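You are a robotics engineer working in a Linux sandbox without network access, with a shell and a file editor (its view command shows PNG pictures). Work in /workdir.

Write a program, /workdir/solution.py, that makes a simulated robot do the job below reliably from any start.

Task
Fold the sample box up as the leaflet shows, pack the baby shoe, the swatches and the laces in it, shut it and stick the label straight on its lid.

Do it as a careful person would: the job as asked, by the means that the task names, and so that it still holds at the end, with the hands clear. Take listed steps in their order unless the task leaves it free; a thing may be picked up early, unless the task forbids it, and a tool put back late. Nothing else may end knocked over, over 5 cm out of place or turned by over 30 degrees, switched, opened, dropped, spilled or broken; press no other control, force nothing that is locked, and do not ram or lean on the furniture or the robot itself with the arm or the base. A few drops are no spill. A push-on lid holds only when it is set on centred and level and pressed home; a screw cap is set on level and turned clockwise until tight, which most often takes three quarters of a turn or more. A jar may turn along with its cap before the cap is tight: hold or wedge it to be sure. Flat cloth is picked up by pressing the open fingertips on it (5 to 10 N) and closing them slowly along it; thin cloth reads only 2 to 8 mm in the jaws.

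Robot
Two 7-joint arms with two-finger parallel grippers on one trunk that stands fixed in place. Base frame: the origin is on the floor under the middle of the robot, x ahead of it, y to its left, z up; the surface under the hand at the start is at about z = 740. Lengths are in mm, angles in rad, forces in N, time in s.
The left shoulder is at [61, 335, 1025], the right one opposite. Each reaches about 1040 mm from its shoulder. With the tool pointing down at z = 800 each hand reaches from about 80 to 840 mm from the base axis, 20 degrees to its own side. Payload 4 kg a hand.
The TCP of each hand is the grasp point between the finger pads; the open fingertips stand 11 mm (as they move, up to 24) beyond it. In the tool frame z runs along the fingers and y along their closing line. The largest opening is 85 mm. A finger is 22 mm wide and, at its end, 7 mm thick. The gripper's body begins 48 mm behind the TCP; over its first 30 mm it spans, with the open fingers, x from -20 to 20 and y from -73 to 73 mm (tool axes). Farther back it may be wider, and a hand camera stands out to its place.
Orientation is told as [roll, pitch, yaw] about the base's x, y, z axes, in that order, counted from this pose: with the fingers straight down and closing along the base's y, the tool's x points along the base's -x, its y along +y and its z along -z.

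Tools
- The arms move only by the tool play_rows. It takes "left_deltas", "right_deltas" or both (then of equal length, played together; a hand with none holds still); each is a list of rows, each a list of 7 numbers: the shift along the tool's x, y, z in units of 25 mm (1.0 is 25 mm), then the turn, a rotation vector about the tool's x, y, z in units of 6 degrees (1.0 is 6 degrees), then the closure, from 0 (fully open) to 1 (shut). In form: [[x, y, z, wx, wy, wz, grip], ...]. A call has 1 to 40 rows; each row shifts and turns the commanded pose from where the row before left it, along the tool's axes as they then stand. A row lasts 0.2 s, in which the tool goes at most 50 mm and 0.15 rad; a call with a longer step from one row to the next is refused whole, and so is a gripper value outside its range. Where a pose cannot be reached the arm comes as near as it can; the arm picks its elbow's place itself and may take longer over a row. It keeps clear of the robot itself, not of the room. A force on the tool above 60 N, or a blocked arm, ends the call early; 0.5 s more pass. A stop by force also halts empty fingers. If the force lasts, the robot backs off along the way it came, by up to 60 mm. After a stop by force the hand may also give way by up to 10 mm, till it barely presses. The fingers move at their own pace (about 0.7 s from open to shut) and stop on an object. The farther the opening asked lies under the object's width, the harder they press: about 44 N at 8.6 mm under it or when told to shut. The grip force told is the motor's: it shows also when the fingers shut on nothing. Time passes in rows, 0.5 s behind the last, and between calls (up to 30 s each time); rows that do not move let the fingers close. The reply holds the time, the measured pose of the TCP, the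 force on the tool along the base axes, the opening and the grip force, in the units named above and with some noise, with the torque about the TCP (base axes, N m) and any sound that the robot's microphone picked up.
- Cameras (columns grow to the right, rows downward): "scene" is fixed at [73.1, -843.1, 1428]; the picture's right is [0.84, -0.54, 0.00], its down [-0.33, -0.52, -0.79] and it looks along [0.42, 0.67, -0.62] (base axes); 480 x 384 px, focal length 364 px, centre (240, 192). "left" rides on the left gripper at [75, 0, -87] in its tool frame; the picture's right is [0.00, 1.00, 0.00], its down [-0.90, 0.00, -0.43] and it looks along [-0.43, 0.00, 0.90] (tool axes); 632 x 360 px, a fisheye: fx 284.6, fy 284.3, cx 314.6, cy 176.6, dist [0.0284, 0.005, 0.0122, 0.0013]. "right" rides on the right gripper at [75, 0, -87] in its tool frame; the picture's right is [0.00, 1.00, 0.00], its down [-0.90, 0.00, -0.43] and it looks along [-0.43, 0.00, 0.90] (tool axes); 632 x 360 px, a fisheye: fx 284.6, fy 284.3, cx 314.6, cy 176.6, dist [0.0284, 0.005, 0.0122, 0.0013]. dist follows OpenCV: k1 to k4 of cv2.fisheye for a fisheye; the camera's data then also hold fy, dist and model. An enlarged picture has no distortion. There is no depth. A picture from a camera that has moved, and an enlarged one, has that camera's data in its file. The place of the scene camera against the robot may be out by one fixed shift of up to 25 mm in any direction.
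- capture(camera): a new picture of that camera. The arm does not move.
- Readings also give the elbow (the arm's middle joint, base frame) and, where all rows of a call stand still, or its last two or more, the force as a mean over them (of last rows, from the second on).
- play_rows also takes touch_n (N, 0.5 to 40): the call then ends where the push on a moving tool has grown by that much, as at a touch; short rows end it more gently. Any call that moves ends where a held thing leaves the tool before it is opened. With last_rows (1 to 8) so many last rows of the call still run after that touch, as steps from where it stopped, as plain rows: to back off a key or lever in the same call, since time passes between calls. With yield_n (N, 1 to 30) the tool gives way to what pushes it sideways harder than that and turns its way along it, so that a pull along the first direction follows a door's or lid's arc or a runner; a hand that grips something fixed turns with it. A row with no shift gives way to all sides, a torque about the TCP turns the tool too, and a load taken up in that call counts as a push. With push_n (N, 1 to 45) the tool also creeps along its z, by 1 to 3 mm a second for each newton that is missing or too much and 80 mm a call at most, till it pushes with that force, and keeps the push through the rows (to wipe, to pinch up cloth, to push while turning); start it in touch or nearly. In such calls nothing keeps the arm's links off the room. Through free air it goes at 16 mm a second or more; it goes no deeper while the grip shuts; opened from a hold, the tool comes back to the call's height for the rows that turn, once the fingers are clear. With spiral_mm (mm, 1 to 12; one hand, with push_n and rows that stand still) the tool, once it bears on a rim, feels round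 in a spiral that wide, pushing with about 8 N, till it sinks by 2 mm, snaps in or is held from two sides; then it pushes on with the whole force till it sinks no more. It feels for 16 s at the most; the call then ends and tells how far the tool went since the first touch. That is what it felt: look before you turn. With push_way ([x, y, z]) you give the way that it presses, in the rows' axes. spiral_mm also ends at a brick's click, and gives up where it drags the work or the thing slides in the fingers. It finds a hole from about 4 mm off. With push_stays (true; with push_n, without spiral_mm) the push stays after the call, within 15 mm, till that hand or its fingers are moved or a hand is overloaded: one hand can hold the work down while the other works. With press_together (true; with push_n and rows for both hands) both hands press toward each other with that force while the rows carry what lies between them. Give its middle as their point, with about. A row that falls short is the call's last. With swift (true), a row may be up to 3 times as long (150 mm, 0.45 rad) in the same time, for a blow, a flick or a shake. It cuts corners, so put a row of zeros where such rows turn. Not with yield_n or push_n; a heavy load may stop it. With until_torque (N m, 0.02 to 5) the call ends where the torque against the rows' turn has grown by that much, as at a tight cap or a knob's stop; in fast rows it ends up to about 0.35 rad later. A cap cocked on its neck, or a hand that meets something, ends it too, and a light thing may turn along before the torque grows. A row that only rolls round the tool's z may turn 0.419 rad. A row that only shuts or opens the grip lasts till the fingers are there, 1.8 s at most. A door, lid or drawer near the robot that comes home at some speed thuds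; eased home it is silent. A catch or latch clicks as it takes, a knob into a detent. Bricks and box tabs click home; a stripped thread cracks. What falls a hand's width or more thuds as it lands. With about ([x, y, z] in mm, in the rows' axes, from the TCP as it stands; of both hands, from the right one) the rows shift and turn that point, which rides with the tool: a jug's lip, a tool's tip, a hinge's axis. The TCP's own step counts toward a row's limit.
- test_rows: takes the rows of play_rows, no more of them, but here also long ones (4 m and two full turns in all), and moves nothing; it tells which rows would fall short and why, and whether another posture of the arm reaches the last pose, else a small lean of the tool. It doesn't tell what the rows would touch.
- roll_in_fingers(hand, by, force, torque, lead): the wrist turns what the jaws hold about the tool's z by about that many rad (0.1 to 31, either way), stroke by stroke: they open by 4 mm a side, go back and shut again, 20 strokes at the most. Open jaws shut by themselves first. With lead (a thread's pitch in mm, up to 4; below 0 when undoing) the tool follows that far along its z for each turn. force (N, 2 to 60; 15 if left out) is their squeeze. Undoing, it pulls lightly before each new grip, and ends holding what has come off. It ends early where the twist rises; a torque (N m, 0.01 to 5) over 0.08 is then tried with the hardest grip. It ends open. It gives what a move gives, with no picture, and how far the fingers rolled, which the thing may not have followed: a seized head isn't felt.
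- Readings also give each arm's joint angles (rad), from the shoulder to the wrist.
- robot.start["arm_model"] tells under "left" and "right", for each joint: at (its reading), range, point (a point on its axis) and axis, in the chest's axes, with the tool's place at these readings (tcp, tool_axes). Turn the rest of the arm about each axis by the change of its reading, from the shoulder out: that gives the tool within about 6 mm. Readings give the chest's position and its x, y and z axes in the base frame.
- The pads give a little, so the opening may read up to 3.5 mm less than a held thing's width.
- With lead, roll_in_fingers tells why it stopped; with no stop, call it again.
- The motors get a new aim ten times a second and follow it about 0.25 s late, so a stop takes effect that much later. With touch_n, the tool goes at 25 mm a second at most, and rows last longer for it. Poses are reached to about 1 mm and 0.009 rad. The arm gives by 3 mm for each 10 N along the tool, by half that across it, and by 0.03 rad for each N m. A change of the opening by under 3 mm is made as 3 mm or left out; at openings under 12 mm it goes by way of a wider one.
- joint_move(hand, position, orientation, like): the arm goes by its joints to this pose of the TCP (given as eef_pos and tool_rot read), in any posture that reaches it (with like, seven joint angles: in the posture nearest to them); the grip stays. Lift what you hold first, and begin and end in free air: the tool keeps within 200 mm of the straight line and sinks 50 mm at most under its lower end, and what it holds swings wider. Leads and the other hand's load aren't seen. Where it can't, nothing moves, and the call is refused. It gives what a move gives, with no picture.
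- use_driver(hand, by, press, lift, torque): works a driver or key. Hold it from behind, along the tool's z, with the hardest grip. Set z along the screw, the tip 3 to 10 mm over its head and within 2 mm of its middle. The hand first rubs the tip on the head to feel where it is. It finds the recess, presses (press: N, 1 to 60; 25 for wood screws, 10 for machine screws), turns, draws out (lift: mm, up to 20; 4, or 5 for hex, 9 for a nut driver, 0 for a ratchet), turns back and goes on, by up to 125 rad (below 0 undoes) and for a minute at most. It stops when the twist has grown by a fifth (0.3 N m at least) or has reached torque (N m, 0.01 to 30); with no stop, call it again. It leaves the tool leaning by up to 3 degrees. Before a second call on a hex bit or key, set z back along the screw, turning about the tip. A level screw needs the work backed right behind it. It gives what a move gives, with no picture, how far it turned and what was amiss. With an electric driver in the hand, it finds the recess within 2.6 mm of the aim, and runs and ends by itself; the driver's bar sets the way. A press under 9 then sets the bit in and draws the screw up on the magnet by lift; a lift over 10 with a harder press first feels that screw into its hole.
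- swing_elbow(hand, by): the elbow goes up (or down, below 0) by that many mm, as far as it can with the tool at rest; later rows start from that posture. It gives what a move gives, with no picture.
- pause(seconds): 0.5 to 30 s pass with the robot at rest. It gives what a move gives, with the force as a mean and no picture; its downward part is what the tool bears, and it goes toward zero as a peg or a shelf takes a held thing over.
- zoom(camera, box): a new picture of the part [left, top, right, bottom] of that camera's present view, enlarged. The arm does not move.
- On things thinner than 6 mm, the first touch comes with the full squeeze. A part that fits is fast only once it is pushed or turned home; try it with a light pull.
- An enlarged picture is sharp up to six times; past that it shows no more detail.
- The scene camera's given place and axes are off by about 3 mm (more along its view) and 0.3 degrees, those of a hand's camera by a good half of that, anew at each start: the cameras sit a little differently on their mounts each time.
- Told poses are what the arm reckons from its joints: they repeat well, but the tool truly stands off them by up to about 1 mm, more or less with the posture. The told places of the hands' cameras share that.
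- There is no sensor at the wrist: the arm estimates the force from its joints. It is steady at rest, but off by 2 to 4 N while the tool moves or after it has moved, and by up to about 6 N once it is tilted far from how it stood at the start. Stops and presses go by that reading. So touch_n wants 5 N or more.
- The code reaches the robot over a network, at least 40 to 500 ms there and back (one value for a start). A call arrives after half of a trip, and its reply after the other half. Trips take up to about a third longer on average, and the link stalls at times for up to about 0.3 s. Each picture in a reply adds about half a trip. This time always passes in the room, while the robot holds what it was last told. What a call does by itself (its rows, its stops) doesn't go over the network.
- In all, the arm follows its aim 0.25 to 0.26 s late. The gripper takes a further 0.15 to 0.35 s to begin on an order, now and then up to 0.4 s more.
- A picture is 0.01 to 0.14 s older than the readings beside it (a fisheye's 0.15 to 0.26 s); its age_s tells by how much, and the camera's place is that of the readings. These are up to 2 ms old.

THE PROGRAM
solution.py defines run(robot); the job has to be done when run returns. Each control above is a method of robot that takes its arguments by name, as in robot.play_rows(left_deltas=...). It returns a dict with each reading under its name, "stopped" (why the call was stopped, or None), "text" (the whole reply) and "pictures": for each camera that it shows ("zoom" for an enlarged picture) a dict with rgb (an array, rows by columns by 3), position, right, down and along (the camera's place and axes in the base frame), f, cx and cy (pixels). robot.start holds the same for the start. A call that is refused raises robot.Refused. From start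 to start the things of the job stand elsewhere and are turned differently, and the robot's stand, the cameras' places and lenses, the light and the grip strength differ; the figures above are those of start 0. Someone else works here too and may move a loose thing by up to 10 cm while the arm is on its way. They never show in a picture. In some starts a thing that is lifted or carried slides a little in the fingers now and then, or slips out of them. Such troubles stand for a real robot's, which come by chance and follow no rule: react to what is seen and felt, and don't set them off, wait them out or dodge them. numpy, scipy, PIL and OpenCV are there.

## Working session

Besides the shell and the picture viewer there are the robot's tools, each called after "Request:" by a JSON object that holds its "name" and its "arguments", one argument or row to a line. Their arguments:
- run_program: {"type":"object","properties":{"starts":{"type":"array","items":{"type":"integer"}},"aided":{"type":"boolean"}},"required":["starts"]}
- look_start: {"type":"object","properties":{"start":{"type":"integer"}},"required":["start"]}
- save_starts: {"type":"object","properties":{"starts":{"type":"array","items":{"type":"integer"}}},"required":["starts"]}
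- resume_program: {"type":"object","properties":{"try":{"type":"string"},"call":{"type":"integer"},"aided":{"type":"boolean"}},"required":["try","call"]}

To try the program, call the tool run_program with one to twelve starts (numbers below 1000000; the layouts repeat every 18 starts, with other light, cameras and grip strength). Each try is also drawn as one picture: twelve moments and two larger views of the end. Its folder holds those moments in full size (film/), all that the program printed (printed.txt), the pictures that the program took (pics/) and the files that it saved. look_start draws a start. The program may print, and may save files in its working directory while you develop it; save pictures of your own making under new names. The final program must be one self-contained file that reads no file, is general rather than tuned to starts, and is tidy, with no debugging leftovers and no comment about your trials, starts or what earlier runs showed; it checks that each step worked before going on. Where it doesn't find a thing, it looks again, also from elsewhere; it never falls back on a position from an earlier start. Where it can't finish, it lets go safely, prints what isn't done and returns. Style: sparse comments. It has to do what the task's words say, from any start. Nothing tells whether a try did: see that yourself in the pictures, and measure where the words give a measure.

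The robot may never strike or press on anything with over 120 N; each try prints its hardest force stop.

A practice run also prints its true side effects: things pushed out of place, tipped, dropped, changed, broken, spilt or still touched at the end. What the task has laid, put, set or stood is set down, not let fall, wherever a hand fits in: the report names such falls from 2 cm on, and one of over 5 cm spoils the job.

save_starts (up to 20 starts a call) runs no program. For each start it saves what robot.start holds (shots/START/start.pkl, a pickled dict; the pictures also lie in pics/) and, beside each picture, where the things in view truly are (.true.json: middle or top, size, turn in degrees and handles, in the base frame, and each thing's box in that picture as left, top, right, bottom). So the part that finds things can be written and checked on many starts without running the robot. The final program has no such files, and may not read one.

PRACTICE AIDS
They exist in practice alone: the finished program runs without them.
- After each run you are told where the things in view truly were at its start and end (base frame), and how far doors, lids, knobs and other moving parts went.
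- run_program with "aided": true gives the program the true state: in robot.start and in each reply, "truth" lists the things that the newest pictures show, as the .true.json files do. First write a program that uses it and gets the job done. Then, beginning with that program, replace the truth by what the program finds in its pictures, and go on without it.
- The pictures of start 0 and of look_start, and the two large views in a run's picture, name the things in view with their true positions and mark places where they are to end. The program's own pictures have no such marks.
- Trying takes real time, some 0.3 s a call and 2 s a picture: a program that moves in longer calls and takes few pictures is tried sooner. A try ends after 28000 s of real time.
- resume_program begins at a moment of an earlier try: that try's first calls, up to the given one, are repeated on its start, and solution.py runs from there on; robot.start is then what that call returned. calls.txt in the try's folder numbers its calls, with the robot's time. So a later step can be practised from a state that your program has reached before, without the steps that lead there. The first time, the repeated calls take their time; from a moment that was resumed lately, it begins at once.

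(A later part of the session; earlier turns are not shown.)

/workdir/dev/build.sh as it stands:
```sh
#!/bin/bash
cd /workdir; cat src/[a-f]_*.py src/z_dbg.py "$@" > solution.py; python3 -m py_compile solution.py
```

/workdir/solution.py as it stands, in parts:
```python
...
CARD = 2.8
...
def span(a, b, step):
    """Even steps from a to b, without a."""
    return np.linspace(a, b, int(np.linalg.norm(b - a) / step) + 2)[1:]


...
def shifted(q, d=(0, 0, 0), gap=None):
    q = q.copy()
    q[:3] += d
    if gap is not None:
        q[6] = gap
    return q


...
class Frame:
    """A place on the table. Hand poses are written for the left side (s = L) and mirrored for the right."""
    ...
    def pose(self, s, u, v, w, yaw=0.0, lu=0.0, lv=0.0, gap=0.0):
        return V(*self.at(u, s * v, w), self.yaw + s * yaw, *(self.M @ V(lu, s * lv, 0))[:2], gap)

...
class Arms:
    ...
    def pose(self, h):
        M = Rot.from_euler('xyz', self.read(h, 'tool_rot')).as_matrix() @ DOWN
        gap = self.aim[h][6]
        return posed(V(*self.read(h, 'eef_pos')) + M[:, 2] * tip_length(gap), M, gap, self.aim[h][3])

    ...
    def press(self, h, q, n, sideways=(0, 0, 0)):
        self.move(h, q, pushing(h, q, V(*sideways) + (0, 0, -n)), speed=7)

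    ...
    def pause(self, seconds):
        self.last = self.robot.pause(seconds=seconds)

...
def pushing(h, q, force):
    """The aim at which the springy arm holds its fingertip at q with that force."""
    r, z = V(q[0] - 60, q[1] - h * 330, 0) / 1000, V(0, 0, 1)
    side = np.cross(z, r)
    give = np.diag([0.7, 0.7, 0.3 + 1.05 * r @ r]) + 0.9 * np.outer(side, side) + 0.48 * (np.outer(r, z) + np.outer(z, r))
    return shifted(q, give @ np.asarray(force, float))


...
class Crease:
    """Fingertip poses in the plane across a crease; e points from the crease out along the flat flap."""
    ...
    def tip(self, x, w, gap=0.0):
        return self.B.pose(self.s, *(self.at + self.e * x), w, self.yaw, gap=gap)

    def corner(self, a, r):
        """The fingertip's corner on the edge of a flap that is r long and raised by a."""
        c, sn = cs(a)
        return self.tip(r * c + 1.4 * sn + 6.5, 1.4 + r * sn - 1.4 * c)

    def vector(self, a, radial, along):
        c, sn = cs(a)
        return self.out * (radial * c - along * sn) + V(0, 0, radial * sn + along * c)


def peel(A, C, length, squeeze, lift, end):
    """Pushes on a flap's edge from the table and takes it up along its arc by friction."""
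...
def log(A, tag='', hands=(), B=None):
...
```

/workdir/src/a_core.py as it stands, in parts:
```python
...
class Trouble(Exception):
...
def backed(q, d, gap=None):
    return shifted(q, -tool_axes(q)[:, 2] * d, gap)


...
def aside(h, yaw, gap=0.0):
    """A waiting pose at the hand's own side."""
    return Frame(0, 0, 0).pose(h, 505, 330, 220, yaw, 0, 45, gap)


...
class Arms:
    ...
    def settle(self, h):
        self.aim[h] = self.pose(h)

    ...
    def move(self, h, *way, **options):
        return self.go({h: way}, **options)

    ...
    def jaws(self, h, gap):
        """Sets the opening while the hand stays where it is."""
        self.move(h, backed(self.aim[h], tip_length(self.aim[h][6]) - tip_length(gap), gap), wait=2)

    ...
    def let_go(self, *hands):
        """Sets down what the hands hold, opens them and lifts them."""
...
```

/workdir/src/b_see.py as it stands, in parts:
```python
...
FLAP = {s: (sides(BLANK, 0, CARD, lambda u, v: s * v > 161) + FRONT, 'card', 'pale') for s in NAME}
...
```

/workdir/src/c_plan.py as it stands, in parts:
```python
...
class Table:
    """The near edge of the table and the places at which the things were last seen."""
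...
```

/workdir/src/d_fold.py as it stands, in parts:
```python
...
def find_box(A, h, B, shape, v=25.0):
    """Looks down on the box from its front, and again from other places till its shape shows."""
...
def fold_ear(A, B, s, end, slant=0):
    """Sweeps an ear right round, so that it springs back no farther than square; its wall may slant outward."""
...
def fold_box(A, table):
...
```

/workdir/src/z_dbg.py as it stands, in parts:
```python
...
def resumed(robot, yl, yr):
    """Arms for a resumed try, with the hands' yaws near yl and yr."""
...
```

Request:
{"name": "resume_program", "arguments": {
  "try": "064_start420",
  "call": 52,
  "aided": true
}}

```text
start 420: the program crashed; ended at 241 s after 68 calls; force stops 0; side effects: sample box lid is still touched; sample box left dust is still touched; picture: runs/066_start420/film.png
truly, at the start (base frame, mm): sample box middle [490.0, -49.0, 741.0], turned -69.0 degrees; baby shoe middle [459.0, -343.0, 762.0], turned 76.0 degrees; sample box inside top [493.0, -48.0, 743.0], turned -69.0 degrees; swatches middle [716.0, -307.0, 748.0], turned 154.0 degrees; laces middle [569.0, 400.0, 749.0], turned 6.0 degrees; label middle [738.0, 260.0, 815.0], turned -95.0 degrees; sample box left back ear middle [537.0, 96.0, 741.0], turned to 0.0 degrees (shut 90.0, open 0.0); sample box left inner wall middle [416.0, 138.0, 741.0], turned to 0.0 degrees (shut 90.0, open 0.0); sample box left wall top middle [430.0, 104.0, 741.0], turned to 0.0 degrees (shut 90.0, open 0.0); sample box left outer wall middle [443.0, 69.0, 741.0], turned to 0.0 degrees (shut 90.0, open 0.0); sample box left lid wing middle [633.0, 122.0, 741.0], turned to 0.0 degrees (shut 90.0, open 0.0); sample box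 back wall middle [581.0, -14.0, 741.0], turned to -0.0 degrees (shut 90.0, open 0.0); sample box right front ear middle [443.0, -195.0, 741.0], turned to -0.0 degrees (shut 90.0, open 0.0); sample box right inner wall middle [563.0, -237.0, 741.0], turned to 0.0 degrees (shut 90.0, open 0.0); sample box right wall top middle [550.0, -203.0, 741.0], turned to 0.0 degrees (shut 90.0, open 0.0); sample box right outer wall middle [536.0, -168.0, 741.0], turned to 0.0 degrees (shut 90.0, open 0.0)
truly, at the end (base frame, mm): sample box middle [407.0, 5.0, 742.0], turned -88.0 degrees; baby shoe middle [459.0, -343.0, 762.0], turned 76.0 degrees; sample box inside top [411.0, 5.0, 743.0], turned -88.0 degrees; swatches middle [716.0, -307.0, 748.0], turned 154.0 degrees; laces middle [569.0, 400.0, 749.0], turned 6.0 degrees; label middle [738.0, 260.0, 815.0], turned -95.0 degrees; sample box left lid wing middle [513.0, 116.0, 861.0], turned to -0.2 degrees (shut 90.0, open 0.0); sample box lid middle [516.0, 9.0, 861.0], turned to 26.3 degrees (shut 90.0, open 0.0); sample box right inner wall middle [410.0, -112.0, 836.0], turned to 53.7 degrees (shut 90.0, open 0.0); sample box tuck flap middle [526.0, 9.0, 953.0], turned to 0.5 degrees (shut 90.0, open 0.0); sample box right wall top middle [411.0, -126.0, 803.0], turned to 4.8 degrees (shut 90.0, open 0.0); sample box right lid wing middle [508.0, -97.0, 863.0], turned to 25.3 degrees (shut 90.0, open 0.0); sample box left back ear middle [485.0, 126.0, 769.0], turned to -0.2 degrees (shut 90.0, open 0.0); sample box right front ear middle [358.0, -86.0, 784.0], turned to 89.5 degrees (shut 90.0, open 0.0); sample box back wall middle [490.0, 8.0, 770.0], turned to 56.9 degrees (shut 90.0, open 0.0); sample box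 right outer wall middle [410.0, -106.0, 771.0], turned to 57.7 degrees (shut 90.0, open 0.0)
truly, parts that move: sample box left back ear turns from 90 (shut) to 0 (open) degrees: 0 at the start, -0.2 to 0 on the way, -0.2 at the end; sample box left inner wall turns from 90 (shut) to 0 (open) degrees: 0 at the start, -0.1 to 0 on the way, -0.1 at the end; sample box left wall top turns from 90 (shut) to 0 (open) degrees: 0 at the start, -0.2 to 0 on the way, -0.2 at the end; sample box left outer wall turns from 90 (shut) to 0 (open) degrees: 0 at the start, 0 to 0.6 on the way, 0.6 at the end; sample box left lid wing turns from 90 (shut) to 0 (open) degrees: 0 at the start, -0.9 to 0.8 on the way, -0.2 at the end; sample box back wall turns from 90 (shut) to 0 (open) degrees: -0 at the start, -0 to 77.7 on the way, 56.9 at the end; sample box right front ear turns from 90 (shut) to 0 (open) degrees: -0 at the start, -0 to 162.4 on the way, 89.5 at the end; sample box right inner wall turns from 90 (shut) to 0 (open) degrees: 0 at the start, -0.1 to 94.9 on the way, 53.7 at the end
Traceback (most recent call last):
  File "solution.py", line 1549, in run
    B = fold_side(A, Frame(465, 20, 0), R)
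  File "solution.py", line 1007, in fold_side
    raise Trouble('the %s side does not lock' % NAME[s])
<run_path>.Trouble: the right side does not lock
```

```bash
cd /workdir; grep -v spot runs/066_start420/log.txt | sed -E 's/ e-?[0-9]+ j\S+//g' | cut -c1-150 | grep -vE '^(pressed|loose| !!)'
```

```text
box t124 box9,2,-2/0 B73 Lid-5
ear t131 r[-46.9 -46.6 13.6] d[0 0 0] f[1 -3 0] box-1,5,-3/0 F72 B68 Lid-0 RFe162
ear t139 r[46.1 -46.0 13.4] d[0 -0 1] f[-0 -2 0] box-5,5,-2/0 B62 Lid6 RFe89 RBe-4
held t153 l[75.7 62.9 163.4] d[-2 -1 -12] f[1 2 18] w2.6 box-19,-2,-1/0 F79 B75 Lid9
box t159 box1,3,-0/0
behind 0.50 0.05 t159 box1,3,-0/0
ear t167 r[46.0 -46.8 14.5] d[1 1 -0] f[-2 -3 -0] box-7,3,-0/0 B67 Lid16 RBe172 RW25
box t171 box9,2,-2/0
behind 0.00 0.84 t171 box9,2,-2/0
push -4.0 t176 r[-1.4 -236.6 0.2] d[1 5 -1] f[2 -11 2] l[113.3 65.3 160.1] d[-2 -2 -9] f[1 1 10] w2.6 box8,2,-2/0 RBe95
peeled t179 r[-1.2 -173.7 63.5] d[-0 1 -3] f[-1 -2 10] box8,5,-2/0 RT9 RI78
hem t183 r[0.4 -185.9 41.3] d[-0 -1 -0] f[3 1 1] w3.3 box5,1,-1/0 Lid18 RI54
let go t188 r[0.2 -158.0 142.0] d[-0 0 -0] f[1 -1 -1] w39.9 box1,1,-1/0 Lid20 RO34 RT4 RI34
astride t193 r[27.1 -93.4 83.4] d[1 -0 0] f[0 -3 1] w62.0 box0,1,-2/0 B62 RO80 RT8 RI51
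level t197 r[28.6 -71.3 68.5] d[-1 -11 -18] f[-6 4 30] w39.6 box0,1,-1/0 RFe108 RBe109 RO94 RT2 RI94
down t198 r[29.4 -64.7 67.7] d[-1 -23 -29] f[-10 13 45] w37.6 box1,1,-1/0 B66 Lid15 RFe140 RBe122 RO99 RT-0
outside 1.00 clicks 0 t205 box-1,-0,-1/0 B57 Lid26 RFe90 RO54 RT5 RI54
astride t211 r[27.2 -92.9 83.2] d[1 -1 0] f[-1 -2 2] w61.7 box-1,-0,-1/0 RBe95 RO78 RI60
level t214 r[29.3 -66.8 69.5] d[-1 -16 -19] f[-6 9 30] w38.0 box-1,-1,-1/0 B61 Lid22 RFe130 RBe114 RO100 RI84
down t216 r[30.1 -64.2 69.9] d[-2 -23 -31] f[-11 11 48] w34.6 box0,-1,-1/0 Lid20 RFe137 RBe118 RO102
outside 1.00 clicks 0 t223 box-1,-1,-1/0 B57 Lid26 RFe90 RO57 RI54
astride t228 r[26.6 -93.7 83.3] d[1 0 0] f[-2 -4 -0] w62.7 box-2,-1,-2/0 RBe95 RO79 RI58
level t232 r[28.6 -67.1 68.9] d[-1 -15 -19] f[-4 9 30] w38.0 box-2,-1,-1/0 B61 Lid22 RFe121 RBe115 RO100 RI84
down t234 r[29.5 -64.6 69.9] d[-1 -23 -31] f[-12 12 50] w34.0 box-2,-1,-1/0 Lid19 RFe130 RBe118 RO102
outside 1.00 clicks 0 t241 box-2,-1,-1/0 B57 Lid26 RFe90 RO58 RI54
```

```bash
cd /workdir; sed -n '20,28p' runs/064_start420/calls.txt | tr '\n' ';'; cat > dev/t_420.py <<'EOF'


def run(robot):
    A = resumed(robot, 200, -70)
    A.aim[R][6] = A.aim[L][6] = 0
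    A.settle(R)
    A.jaws(R, 30)
    A.move(R, backed(A.aim[R], 50))
    A.move(L, backed(A.aim[L], 60), aside(L, 220))
    A.let_go(L, R)
    table = Table()
    global fold_side
    def fold_side(A, B, s):
        B, _ = find_box(A, s, B, FLAP[s], 165)
        for end in (-1, 1):
            fold_ear(A, B, s, end)
        raise Trouble('enough')
    try:
        fold_box(A, table)
    except Trouble as why:
        print(why)
EOF
dev/build.sh dev/t_420.py
```

```text
20 41.7 s pause;21 44.2 s play_rows;22 45.4 s play_rows;23 46.8 s play_rows;24 48.3 s play_rows;25 49.9 s play_rows;26 51.9 s play_rows;27 55.3 s play_rows;28 57.9 s pause;
```

Request:
{"name": "resume_program", "arguments": {
  "try": "064_start420",
  "call": 23,
  "aided": true
}}

```text
start 420: the program ran to its end; ended at 274 s after 106 calls; force stops 0; side effects: sample box lid is still touched; sample box left dust is still touched; picture: runs/067_start420/film.png
truly, at the start (base frame, mm): sample box middle [490.0, -49.0, 741.0], turned -69.0 degrees; baby shoe middle [459.0, -343.0, 762.0], turned 76.0 degrees; sample box inside top [493.0, -48.0, 743.0], turned -69.0 degrees; swatches middle [716.0, -307.0, 748.0], turned 154.0 degrees; laces middle [569.0, 400.0, 749.0], turned 6.0 degrees; label middle [738.0, 260.0, 815.0], turned -95.0 degrees; sample box left back ear middle [537.0, 96.0, 741.0], turned to 0.0 degrees (shut 90.0, open 0.0); sample box left inner wall middle [416.0, 138.0, 741.0], turned to 0.0 degrees (shut 90.0, open 0.0); sample box left wall top middle [430.0, 104.0, 741.0], turned to 0.0 degrees (shut 90.0, open 0.0); sample box left outer wall middle [443.0, 69.0, 741.0], turned to 0.0 degrees (shut 90.0, open 0.0); sample box left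 lid wing middle [633.0, 122.0, 741.0], turned to 0.0 degrees (shut 90.0, open 0.0); sample box back wall middle [581.0, -14.0, 741.0], turned to -0.0 degrees (shut 90.0, open 0.0); sample box right front ear middle [443.0, -195.0, 741.0], turned to -0.0 degrees (shut 90.0, open 0.0); sample box right inner wall middle [563.0, -237.0, 741.0], turned to 0.0 degrees (shut 90.0, open 0.0); sample box right wall top middle [550.0, -203.0, 741.0], turned to 0.0 degrees (shut 90.0, open 0.0); sample box right outer wall middle [536.0, -168.0, 741.0], turned to 0.0 degrees (shut 90.0, open 0.0)
truly, at the end (base frame, mm): sample box middle [464.0, 18.0, 742.0], turned -90.0 degrees; baby shoe middle [459.0, -343.0, 762.0], turned 76.0 degrees; sample box inside top [468.0, 18.0, 743.0], turned -90.0 degrees; swatches middle [716.0, -307.0, 748.0], turned 154.0 degrees; laces middle [569.0, 400.0, 749.0], turned 6.0 degrees; label middle [738.0, 260.0, 815.0], turned -95.0 degrees; sample box left lid wing middle [555.0, 126.0, 868.0], turned to -0.4 degrees (shut 90.0, open 0.0); sample box tuck flap middle [591.0, 18.0, 953.0], turned to 0.7 degrees (shut 90.0, open 0.0); sample box lid middle [555.0, 18.0, 867.0], turned to -19.8 degrees (shut 90.0, open 0.0); sample box right wall top middle [464.0, -147.0, 742.0], turned to 0.0 degrees (shut 90.0, open 0.0); sample box right lid wing middle [557.0, -89.0, 868.0], turned to -1.8 degrees (shut 90.0, open 0.0); sample box right inner wall middle [464.0, -184.0, 742.0], turned to -0.0 degrees (shut 90.0, open 0.0); sample box right front ear middle [422.0, -71.0, 779.0], turned to 92.1 degrees (shut 90.0, open 0.0); sample box right back ear middle [501.0, -69.0, 776.0], turned to 95.5 degrees (shut 90.0, open 0.0); sample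 box right outer wall middle [464.0, -110.0, 742.0], turned to 0.1 degrees (shut 90.0, open 0.0); sample box left back ear middle [529.0, 137.0, 774.0], turned to -0.1 degrees (shut 90.0, open 0.0)
truly, parts that move: sample box left back ear turns from 90 (shut) to 0 (open) degrees: 0 at the start, -0.1 to 0.5 on the way, -0.1 at the end; sample box left inner wall turns from 90 (shut) to 0 (open) degrees: 0 at the start, -0.3 to 0 on the way, -0.2 at the end; sample box left wall top turns from 90 (shut) to 0 (open) degrees: 0 at the start, -0.2 to 0 on the way, -0.1 at the end; sample box left outer wall turns from 90 (shut) to 0 (open) degrees: 0 at the start, 0 to 0.5 on the way, 0.3 at the end; sample box left lid wing turns from 90 (shut) to 0 (open) degrees: 0 at the start, -0.8 to 0.3 on the way, -0.4 at the end; sample box back wall turns from 90 (shut) to 0 (open) degrees: -0 at the start, -0.6 to 132.4 on the way, 87 at the end; sample box right front ear turns from 90 (shut) to 0 (open) degrees: -0 at the start, -12.6 to 166.9 on the way, 92.1 at the end; sample box right inner wall turns from 90 (shut) to 0 (open) degrees: 0 at the start, -0.1 to 0 on the way, -0 at the end
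enough
```

```bash
cd /workdir; cat runs/067_start420/log.txt | sed -E 's/ e-?[0-9]+ j\S+//g' | cut -c1-170 | grep -vE '^(pressed|loose)'
```

```text
   spot blank 0.76 (500.0,-35.0,24.0) T(499,-37,24)
   spot blank 0.78 (500.0,-40.0,24.0) T(499,-37,24)
   spot baby shoe 0.95 (461.0,-332.2,166.0) T(459,-343,166)
   spot swatches 0.91 (715.9,-306.5,-114.0) T(716,-307,-116)
   spot laces 0.85 (570.2,400.8,6.0) T(569,400,6)
   spot boot 0.85 (587.0,-448.0,2.0) T(583,-458,-180)
   spot label 0.92 (739.0,261.0,-4.0) T(738,260,-5)
   survey 4 380.00 (500.4,-36.4,23.9) [-0.9, -0.4, -0.3, -0.1, -0.1, 0.1] [1.0, 1.8, 1.8, -0.3, 0.1, -0.0] 
   place -11.64 465.00 20.00 0 30.00 319.90 618.86 
   spot blank 0.51 (495.0,-65.0,30.0) T(499,-37,24)
   blank (502.3,-33.8,23.3) 50 T(499,-37,24)
push 2.0 t85 r[-140.0 -50.7 1.4] d[11 0 -0] f[-17 -2 9] l[10.1 -45.0 5.1] d[-9 6 -18] f[5 -3 24] box-4,-2,1/0 F31
peeled t89 r[-79.9 -51.0 67.0] d[-0 1 1] f[-1 -1 -1] box-4,-2,1/0
pinched 64 t96 r[-82.4 -50.5 39.6] d[-0 1 0] f[1 -2 2] box17,-1,2/0
   spot blank 0.76 (510.0,-25.0,24.0) T(512,-25,25)
   spot blank 0.77 (510.0,-25.0,24.0) T(512,-25,25)
   spot baby shoe 0.97 (461.0,-332.2,166.0) T(459,-343,166)
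   spot swatches 0.90 (716.7,-307.0,-114.0) T(716,-307,-116)
   spot laces 0.84 (569.7,400.8,6.0) T(569,400,6)
   spot boot 0.81 (587.0,-450.0,4.0) T(583,-458,-180)
   spot label 0.92 (738.0,261.0,-4.0) T(738,260,-5)
   survey 4 380.00 (512.6,-24.7,24.7) [-1.0, -0.3, -0.3, -0.1, -0.1, 0.1] [0.9, 1.8, 1.4, -0.2, 0.1, -0.0] 
   place -11.64 465.00 20.00 0 30.00 319.90 618.86 
   elbow left 111.87 30.66 [19.0, 48.0, -8.0, 88.0, -34.0, 40.0, -23.0] t: 130.8 
   spot blank 0.53 (510.0,-50.0,30.0) T(512,-25,25)
   blank (513.8,-22.6,24.3) 30 T(512,-25,25)
push 2.7 t137 r[-140.7 -30.1 1.6] d[11 -0 -1] f[-18 -0 8] l[10.4 -25.3 5.3] d[-10 6 -18] f[4 -0 25] box-3,-2,1/0 F27
push 0.4 t141 r[-138.4 -30.2 2.0] d[9 -0 -1] f[-14 -2 7] l[10.5 -25.2 5.3] d[-10 6 -18] f[4 -0 25] box-3,-1,1/0 F32
push 1.0 t144 r[-139.0 -30.3 1.5] d[9 -0 -1] f[-16 -0 8] l[10.5 -25.2 5.3] d[-10 6 -18] f[4 -0 25] box-3,-1,1/0
peeled t147 r[-79.3 -30.4 67.3] d[-1 0 -1] f[-1 -2 1] box-3,-1,1/0 F30
pinched 64 t155 r[-83.2 -50.0 41.2] d[0 0 -1] f[-2 -2 -1] box16,0,3/0
   spot blank 0.77 (520.0,-15.0,27.0) T(523,-15,27)
   spot blank 0.76 (525.0,-15.0,27.0) T(523,-15,27)
   spot baby shoe 0.92 (462.0,-331.7,168.0) T(459,-343,166)
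   spot swatches 0.92 (715.9,-306.5,-114.0) T(716,-307,-116)
   spot laces 0.84 (570.2,400.8,6.0) T(569,400,6)
   spot boot 0.78 (586.0,-436.0,4.0) T(583,-458,-180)
   spot label 0.91 (739.0,261.0,-4.0) T(738,260,-5)
   survey 4 380.00 (523.6,-13.9,27.0) [-0.7, -0.4, -0.4, -0.1, -0.1, 0.1] [1.1, 1.8, 1.4, -0.2, 0.1, -0.1] 
   place -11.64 465.00 20.00 0 30.00 319.90 618.86 
   spot blank 0.53 (520.0,-40.0,33.0) T(523,-15,27)
   blank (523.9,-13.0,26.9) 30 T(523,-15,27)
push 1.1 t194 r[-139.1 -29.9 1.6] d[10 -0 -0] f[-16 0 7] l[10.4 -25.3 5.0] d[-10 6 -18] f[4 1 23] box-3,-1,0/0
push 0.5 t197 r[-138.5 -30.1 1.0] d[9 -0 -0] f[-16 -2 8] l[10.4 -25.3 5.0] d[-10 6 -18] f[4 1 23] box-3,-1,0/0
peeled t200 r[-80.7 -29.8 66.2] d[1 -0 -0] f[-0 -2 -1] box-3,-1,0/0
pinched 64 t208 r[-83.8 -50.3 41.2] d[1 0 -1] f[-2 -3 1] w2.6 box-0,-1,1/0 F63
lid t221 r[-96.9 -51.0 334.8] d[1 1 -0] f[-1 -3 -2] w2.6 l[220.4 62.8 190.8] d[-0 -1 -0] f[-1 -2 1] w2.6 box-4,-2,0/21 F20
carried t225 r[-64.3 -69.7 171.4] d[-0 -0 -2] f[1 -0 2] w3.6 l[146.5 42.6 321.7] d[-0 -1 0] f[0 -2 -3] w3.3 box-25,-21,1/25 F139 B24 RFe-4 RO-2
carried t238 r[-65.0 -50.5 114.1] d[1 0 0] f[-2 -2 -1] w3.3 l[111.9 63.3 244.5] d[-2 -1 -1] f[-0 -1 0] w3.3 box-2,-2,0/3 F94 B68 Lid5 RFe-1
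carried t240 r[-71.9 -50.3 46.3] d[0 0 -3] f[-2 -5 4] w2.6 l[17.7 62.0 174.4] d[0 0 -1] f[1 -2 2] w3.3 box-1,-2,0/1 F81 B103 Lid2 RO0
carried t242 r[-75.4 -49.9 45.4] d[1 -0 -2] f[-3 -4 4] w3.3 l[-1.8 63.1 160.2] d[-0 -1 -4] f[-0 -1 6] w3.3 box-1,-1,1/0 F76 B132 Lid-32
carried t247 r[-58.0 -50.1 45.8] d[1 0 -2] f[-3 -2 4] w3.3 l[138.1 63.7 152.3] d[-0 -2 -1] f[3 -1 4] w3.3 box-3,-1,0/0 F101 B85 Lid-36
carried t249 r[-63.8 -49.9 46.6] d[-0 -0 -2] f[-1 -2 3] w2.6 l[107.6 62.4 171.8] d[0 -0 -0] f[-0 -3 1] w3.3 box-1,-2,0/0 F90 B87 Lid-19
   spot shape 0.6 0.84 (466.0,17.5,-0.3) T(464,18,0)
box t258 box-2,0,0/0
ear t264 r[-46.4 -46.5 13.6] d[-0 0 0] f[2 -2 1] box-2,0,0/0 F79 RFe167
ear t272 r[45.2 -46.8 13.1] d[1 1 1] f[-3 -4 0] box-2,0,0/0 RFe92 RBe172
```

```bash
cd /workdir; grep -m1 'blank (' runs/064_start416/log.txt; sed -n '12,17p' runs/064_start416/calls.txt | tr '\n' ';'; cat > dev/t_peel.py <<'EOF'


def sweep(A, C, start, length, squeeze, lift, end):
    h = C.s
    A.move(h, C.tip(60, 80), C.corner(start, length + 16), speed=30)
    A.move(h, *(pushing(h, C.corner(a, length), C.vector(a, -squeeze(a), lift * (a > start))) for a in (start, *span(start, end, 8.5))), speed=12)


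def run(robot):
    A = resumed(robot, 195, -75)
    B = Frame(BX)
    C = Crease(B, R, (-64, 30), (-1, 0), 90)
    hold = B.pose(L, 10, -25, CARD + 2.8, 180, 14, 25)
    A.aim[L][6] = A.aim[R][6] = 0
    A.settle(L), A.settle(R)
    A.press(L, hold, 26, 6 * C.out)
    sq = lambda a: 13 - a / 14
    peel(A, C, 67.5, sq, 3.5, PRE)
    A.move(R, shifted(A.aim[R], 25 * C.out), C.tip(90, 80))
    A.pause(2)
    log(A, 'pre', [R], B)
    for start in STARTS:
        sweep(A, C, start, 66, sq, 3.5, 82)
        log(A, 'sweep %d' % start, [R], B)
        A.move(R, C.tip(45, 80))
        A.pause(2)
        log(A, 'rest', [R], B)
EOF
cat > dev/mk.sh <<'EOF'
#!/bin/bash
# mk.sh file 'A=..' : build with substitutions
cd /workdir; f=$1; shift; cp $f tmp/t.py; for s in "$@"; do sed -i "s/\b${s%%=*}\b/${s#*=}/g" tmp/t.py; done; dev/build.sh tmp/t.py
EOF
chmod +x dev/mk.sh; dev/mk.sh dev/t_peel.py "BX=$(grep -m1 'blank (' runs/064_start416/log.txt | sed -E 's/.*blank \(([^)]*)\).*/\1/')" PRE=35 'STARTS=(26, 12)'; tail -22 solution.py | head -8
```

```text
   blank (400.0,37.4,15.9) 123 96 T(400,37,16)
12 24.0 s capture;13 25.6 s play_rows;14 27.0 s play_rows;15 28.9 s play_rows;16 32.3 s play_rows;17 34.9 s pause;    A.move(h, *(pushing(h, C.corner(a, length), C.vector(a, -squeeze(a), lift * (a > start))) for a in (start, *span(start, end, 8.5))), speed=12)


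def run(robot):
    A = resumed(robot, 195, -75)
    B = Frame(400.0,37.4,15.9)
    C = Crease(B, R, (-64, 30), (-1, 0), 90)
    hold = B.pose(L, 10, -25, CARD + 2.8, 180, 14, 25)
```

```bash
cd /workdir; ls; ls src dev; wc -l src/*; cat dev/t_peel.py
```

```text
__pycache__
dev
pics
runs
shots
solution.py
src
src_048
start0
tmp
dev:
aid.py
base.py
build.sh
cam.py
core.py
dbg.py
dry.py
e1.py
e10.py
e11.py
e12.py
e13.py
e14.py
e15.py
e16.py
e17.py
e2.py
e3.py
e4.py
e5.py
e6.py
e7.py
e8.py
e9.py
ears.py
ed.py
eye.py
eye_old.py
fake.py
fk2.py
fk3.py
fold.py
kin.py
label.py
land.py
lay.py
light.py
low.py
mk.sh
mont.py
off.py
ops.py
p1.py
pack.py
plan.py
r1.py
r2.py
r3.py
r4.py
r5.py
r6.py
r7.py
sum.sh
t_373.py
t_420.py
t_el.py
t_peel.py
t_pic.py
tools.py
v1.py
v2.py
v3.py
v4.py
v5.py
v6.py
v7.py
wb.py
wb2.py
x1.py

src:
a_core.py
b_see.py
c_plan.py
d_fold.py
e_pack.py
f_label.py
z_dbg.py
  367 src/a_core.py
  261 src/b_see.py
  115 src/c_plan.py
  310 src/d_fold.py
  280 src/e_pack.py
  127 src/f_label.py
   80 src/z_dbg.py
 1540 total


def sweep(A, C, start, length, squeeze, lift, end):
    h = C.s
    A.move(h, C.tip(60, 80), C.corner(start, length + 16), speed=30)
    A.move(h, *(pushing(h, C.corner(a, length), C.vector(a, -squeeze(a), lift * (a > start))) for a in (start, *span(start, end, 8.5))), speed=12)


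def run(robot):
    A = resumed(robot, 195, -75)
    B = Frame(BX)
    C = Crease(B, R, (-64, 30), (-1, 0), 90)
    hold = B.pose(L, 10, -25, CARD + 2.8, 180, 14, 25)
    A.aim[L][6] = A.aim[R][6] = 0
    A.settle(L), A.settle(R)
    A.press(L, hold, 26, 6 * C.out)
    sq = lambda a: 13 - a / 14
    peel(A, C, 67.5, sq, 3.5, PRE)
    A.move(R, shifted(A.aim[R], 25 * C.out), C.tip(90, 80))
    A.pause(2)
    log(A, 'pre', [R], B)
    for start in STARTS:
        sweep(A, C, start, 66, sq, 3.5, 82)
        log(A, 'sweep %d' % start, [R], B)
        A.move(R, C.tip(45, 80))
        A.pause(2)
        log(A, 'rest', [R], B)
```

```bash
cd /workdir; cat src/a_core.py
```

```text
"""Folds the sample box, packs the baby shoe, the swatches and the laces, shuts it and labels it.

Lengths are in mm, angles in degrees and forces in N. In the frame of the box, u points from the front wall to
the lid's hinge, v to the left and w up from the table.
"""
import math
import re
from contextlib import suppress

import cv2
import numpy as np
from scipy.optimize import least_squares
from scipy.spatial.transform import Rotation as Rot

TABLE = 740.0
CARD = 2.8
LID = 68.6
L, R = 1, -1
NAME = {L: 'left', R: 'right'}
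DOWN = np.diag([-1.0, 1.0, -1.0])


class Trouble(Exception):
    pass


class Bump(Trouble):
    pass


# ---------------------------------------------------------------- geometry
def V(*a):
    return np.array(a, float)


def unit(v):
    return np.asarray(v, float) / np.linalg.norm(v)


def cs(deg):
    return V(math.cos(math.radians(deg)), math.sin(math.radians(deg)))


def turn(axis, deg):
    return cv2.Rodrigues(np.asarray(axis, float) * math.radians(deg))[0]


def rz(deg):
    return turn((0, 0, 1), deg)


def rotvec(M):
    return np.degrees(Rot.from_matrix(M).as_rotvec())


def wrap(deg, period=360.0):
    return (deg + period / 2) % period - period / 2


def span(a, b, step):
    """Even steps from a to b, without a."""
    return np.linspace(a, b, int(np.linalg.norm(b - a) / step) + 2)[1:]


def rect(u0, u1, v0, v1):
    return V((u0, v0), (u1, v0), (u1, v1), (u0, v1))


def mirrored(half):
    return V(*[(u, -v) for u, v in half], *half[::-1])


# A hand pose is [x, y, z, yaw, lean_x, lean_y, gap]: the point between the fingertips, the turn about the tool's
# axis, the way the wrist leans from the vertical, and the opening.
def tcp(q):
    M = tool_axes(q)
    return q[:3] - M[:, 2] * tip_length(q[6]), M


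def tip_length(gap):
    return float(np.interp(gap, [0, 21, 42, 64, 85], [23.8, 23.5, 21.6, 17.6, 10.8]))


def tool_axes(q):
    return turn((-q[5], q[4], 0), 1) @ rz(q[3]) @ DOWN


def posed(tip, M, gap, near):
    """The hand pose with the tool axes M, its yaw counted nearest to `near`."""
    up = -M[:, 2]
    side = np.hypot(*up[:2])
    lean = up[:2] / max(side, 1e-9) * math.degrees(math.atan2(side, up[2]))
    flat = turn((-lean[1], lean[0], 0), -1) @ M @ DOWN
    return V(*tip, near + wrap(math.degrees(math.atan2(flat[1, 0], flat[0, 0])) - near), *lean, gap)


def shifted(q, d=(0, 0, 0), gap=None):
    q = q.copy()
    q[:3] += d
    if gap is not None:
        q[6] = gap
    return q


def raised(q, dz, gap=None):
    return shifted(q, (0, 0, dz), gap)


def at_least(q, w):
    return raised(q, max(0, TABLE + w - q[2]))


def backed(q, d, gap=None):
    return shifted(q, -tool_axes(q)[:, 2] * d, gap)


def turned(q, deg):
    return V(*q[:3], q[3] + deg, *(rz(deg)[:2, :2] @ q[4:6]), q[6])


def shoulder(h):
    return V(60, h * 332, 1025)


def wrist(h, q):
    """The way from the shoulder to the wrist."""
    return backed(q, 333)[:3] - shoulder(h)


def reach(h, q):
    return np.linalg.norm(wrist(h, q))


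class Frame:
    """A place on the table. Hand poses are written for the left side (s = L) and mirrored for the right."""

    def __init__(self, x, y, yaw, z=TABLE):
        self.o, self.yaw, self.M = V(x, y, z), yaw, rz(yaw)

    def at(self, *p):
        return self.o + self.M @ V(*p)

    def local(self, p):
        return (np.asarray(p) - self.o) @ self.M

    def moved(self, du, dv, yaw=0.0, dw=0.0):
        return Frame(*self.at(du, dv, 0)[:2], self.yaw + yaw, self.o[2] + dw)

    def toward(self, F, share):
        return Frame(*(self.o + (F.o - self.o) * share)[:2], self.yaw + (F.yaw - self.yaw) * share)

    def near(self, F, mm, deg, period=360.0):
        return np.linalg.norm(F.o - self.o) < mm and abs(wrap(F.yaw - self.yaw, period)) < deg

    def tilted(self, lift, pitch):
        """The same frame lifted, with its far end raised about the front crease."""
        F = self.moved(0, 0)
        F.M = self.M @ turn((0, -1, 0), pitch)
        F.o = self.at(-64, 0, lift) + F.M @ V(64, 0, 0)
        return F

    def pose(self, s, u, v, w, yaw=0.0, lu=0.0, lv=0.0, gap=0.0):
        return V(*self.at(u, s * v, w), self.yaw + s * yaw, *(self.M @ V(lu, s * lv, 0))[:2], gap)

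    def grip(self, s, tip, up, camera, gap, yaw):
        """The hand pose with the wrist toward `up` and the camera on the side `camera`."""
        m = V(1, s, 1)
        z, x = -self.M @ (unit(up) * m), self.M @ (unit(camera) * m)
        return posed(self.at(*(tip * m)), np.column_stack([x, np.cross(z, x), z]), gap, self.yaw + s * yaw)


def aside(h, yaw, gap=0.0):
    """A waiting pose at the hand's own side."""
    return Frame(0, 0, 0).pose(h, 505, 330, 220, yaw, 0, 45, gap)


# ---------------------------------------------------------------- arms
class Arms:
    def __init__(self, robot):
        self.robot, self.last = robot, robot.start
        self.cast = {h: colour_cast(self.last['pictures'][NAME[h]]) for h in NAME}
        self.mount = dict.fromkeys(NAME, np.zeros(6))
        self.clicks = self.strain = 0
        self.aim = {}
        for h in NAME:
            roll = math.degrees(self.read(h, 'joint angles')[6])
            self.aim[h] = V(0, 0, 0, h * (150 - roll), 0, 0, self.width(h) if self.width(h) > 4 else 0)
            self.settle(h)

    def read(self, h, key):
        return self.last[NAME[h] + '_' + key]

    def force(self, h):
        return V(*self.read(h, 'wrist_force'))

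    def width(self, h):
        return min(85.0, self.read(h, 'gripper_width'))

    def holds(self, h):
        return self.aim[h][6] == 0 and self.width(h) > 1.5

    def pose(self, h):
        M = Rot.from_euler('xyz', self.read(h, 'tool_rot')).as_matrix() @ DOWN
        gap = self.aim[h][6]
        return posed(V(*self.read(h, 'eef_pos')) + M[:, 2] * tip_length(gap), M, gap, self.aim[h][3])

    def settle(self, h):
        self.aim[h] = self.pose(h)

    @staticmethod
    def steps(a, b, speed, spin):
        n = 1
        while True:
            ends = [tcp(a + (b - a) * i / n) for i in range(n + 1)]
            need = max(max(np.linalg.norm(q - p) / speed, np.linalg.norm(rotvec(M.T @ N)) / spin)
                       for (p, M), (q, N) in zip(ends, ends[1:]))
            if need <= 1.001 and abs(b[3] - a[3]) < 90 * n:
                return n
            n = max(n + 1, math.ceil(n * need - 0.01))

    def rows(self, h, way, counts):
        """Each row with the pose at which it ends."""
        q, out = self.aim[h], []
        p, M = tcp(q)
        for goal, n in zip(way, counts):
            for i in range(1, n + 1):
                mid = q + (goal - q) * i / n
                p1, M1 = tcp(mid)
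                row = [*(p1 - p) @ M / 25, *rotvec(M.T @ M1) / 6, 1 - goal[6] / 85]
                out.append(([float(x) for x in row], mid))
                p, M = p1, M1
            q = goal
        return out

    def go(self, ways, speed=40.0, spin=8.0, wait=0, abreast=False, **options):
        """Moves the hands through their poses at `speed` mm and `spin` degrees a row; False after a touch or a loss."""
        counts = {h: [self.steps(a, b, speed, spin) for a, b in zip([self.aim[h], *way], way)] for h, way in ways.items()}
        if abreast:
            counts = dict.fromkeys(ways, np.max(list(counts.values()), 0))
        rows = {h: self.rows(h, way, counts[h]) for h, way in ways.items()}
        n = max(map(len, rows.values())) + wait
        for r in rows.values():
            r += [([0.0] * 6 + r[-1][0][6:], r[-1][1])] * (n - len(r))
        held = [h for h in ways if self.holds(h)]
        for i in range(0, n, 40):
            self.last = self.robot.play_rows(**{NAME[h] + '_deltas': [x[0] for x in r[i:i + 40]] for h, r in rows.items()}, **options)
            self.clicks += ' '.join(re.findall('heard:.*', self.last['text'])).count('click')
            trace(self)
            why = self.last['stopped'] or ''.join(re.findall(r'\w+ hand out of reach.*', self.last['text'])[:1])
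            if why:
                return self.recover(why, {h: r[i:] for h, r in rows.items()}, held, options)
            for h, r in rows.items():
                self.aim[h] = r[min(n, i + 40) - 1][1]
        self.strain = 0
        return True

    def recover(self, why, rows, held, options):
        """Takes up the poses after a call that ended early, and goes on where nothing was hit or lost."""
        row = re.search(r'row (\d+)', why)
        done, culprit = int(row.group(1)) - 1 if row else 0, L if 'left hand' in why else R
        rest = {h: [shifted(q, gap=85 * (1 - x[6])) for x, q in rows[h][done:]] if h in rows else [self.aim[h]] for h in NAME}
        for h, way in rest.items():
            self.aim[h] = way[0]
        for h in NAME if self.last['stopped'] else [culprit]:
            self.settle(h)
        if 'as was asked' in why:
            return False
        if 'left the tool' in why:
            if culprit in held and self.aim[culprit][6] == 0:
                self.pause(1)
                if not self.holds(culprit):
                    return False
        elif 'out of reach' in why and self.strain < 6:
            self.lift_elbow(culprit, 30)
            self.strain += 1
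            if self.strain > 1 and len(rest[culprit]) == 1 and np.linalg.norm((rest[culprit][0] - self.aim[culprit])[:3]) < 20:
                self.strain = 0
                return True
            rest = {h: way[min(self.strain, len(way) - 1):] for h, way in rest.items()}
        else:
            if -culprit not in rows:
                self.move(-culprit, *rest[-culprit])
            raise Bump(why)
        return self.go(rest, 46, 8.5, **options)

    def slant(self, h):
        """How far the elbow stands beside its highest place."""
        return (self.read(h, 'elbow') - shoulder(h)) @ unit(np.cross((0, 0, h), wrist(h, self.aim[h])))

    def lift_elbow(self, h, slack):
        before = math.inf
        while slack < abs(self.slant(h)) < before - 10:
            before = abs(self.slant(h))
            self.last = self.robot.swing_elbow(hand=NAME[h], by=300)
            note('elbow', NAME[h], before, self.slant(h), np.degrees(self.read(h, 'joint angles')).round(), self.last['text'].split('\n')[0][:150])

    def unwind(self, h):
        """Brings an empty arm whose shoulder or wrist stands the other way round into its usual posture."""
        joints = np.degrees(self.read(h, 'joint angles'))
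        if max(abs(joints[[0, 2]])) > 120 or joints[5] < 0:
            q = V(390, h * 330, 1080, h * 150, 0, 0, self.aim[h][6])
            self.travel({h: q}, 290)
            p, M = tcp(q)
            try:
                self.last = self.robot.joint_move(hand=NAME[h], position=p.tolist(), like=[0, 0.1, 0, 1.5, 0, 1.5, 0],
                                                  orientation=Rot.from_matrix(M @ DOWN).as_euler('xyz').tolist())
            except self.robot.Refused as why:
                note('refused', why)
                return
            note('unwound', joints.round(), np.degrees(self.read(h, 'joint angles')).round())
            self.settle(h)

    def move(self, h, *way, **options):
        return self.go({h: way}, **options)

    def travel(self, goals, w):
        """Up, across at the height w or more, and down to the goals in free air."""
        self.go({h: [at_least(self.aim[h], w), at_least(q, w), q] for h, q in goals.items()}, 45, 8.4)
        for h in goals:
            if not self.holds(-h):
                self.lift_elbow(h, 110)
            self.settle(h)

    def jaws(self, h, gap):
        """Sets the opening while the hand stays where it is."""
        self.move(h, backed(self.aim[h], tip_length(self.aim[h][6]) - tip_length(gap), gap), wait=2)

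    def shut(self, h, q):
        self.move(h, shifted(q, gap=0), wait=3)
        return self.holds(h)

    def bear(self, h, n):
        """Lowers or lifts the hand till it bears down with the force n."""
        for _ in range(3):
            more = n - self.force(h)[2]
            if abs(more) < 3:
                break
            self.move(h, raised(self.aim[h], -np.clip(0.5 * more, -10, 8)), speed=5)

    def press(self, h, q, n, sideways=(0, 0, 0)):
        self.move(h, q, pushing(h, q, V(*sideways) + (0, 0, -n)), speed=7)

    def let_go(self, *hands):
        """Sets down what the hands hold, opens them and lifts them."""
        for h in hands:
            self.settle(h)
        holding = [h for h in hands if self.holds(h)]
        if holding:
            depth = min(self.aim[h][2] for h in holding) - TABLE - 4
            self.go({h: [raised(self.aim[h], -depth)] for h in holding}, 10, touch_n=8)
        self.go({h: [shifted(self.aim[h], gap=min(85, self.width(h) + 20))] for h in hands}, wait=2)
        self.go({h: [backed(self.aim[h], 50), at_least(backed(self.aim[h], 50), 160)] for h in hands}, 20)

    def pause(self, seconds):
        self.last = self.robot.pause(seconds=seconds)

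    def look(self, *hands):
        self.pause(0.5)
        return [View(seen(self.robot.capture(camera=NAME[h]))['pictures'][NAME[h]], h, self.cast[h], self.mount[h]) for h in hands]


def pushing(h, q, force):
    """The aim at which the springy arm holds its fingertip at q with that force."""
    r, z = V(q[0] - 60, q[1] - h * 330, 0) / 1000, V(0, 0, 1)
    side = np.cross(z, r)
    give = np.diag([0.7, 0.7, 0.3 + 1.05 * r @ r]) + 0.9 * np.outer(side, side) + 0.48 * (np.outer(r, z) + np.outer(z, r))
    return shifted(q, give @ np.asarray(force, float))
```

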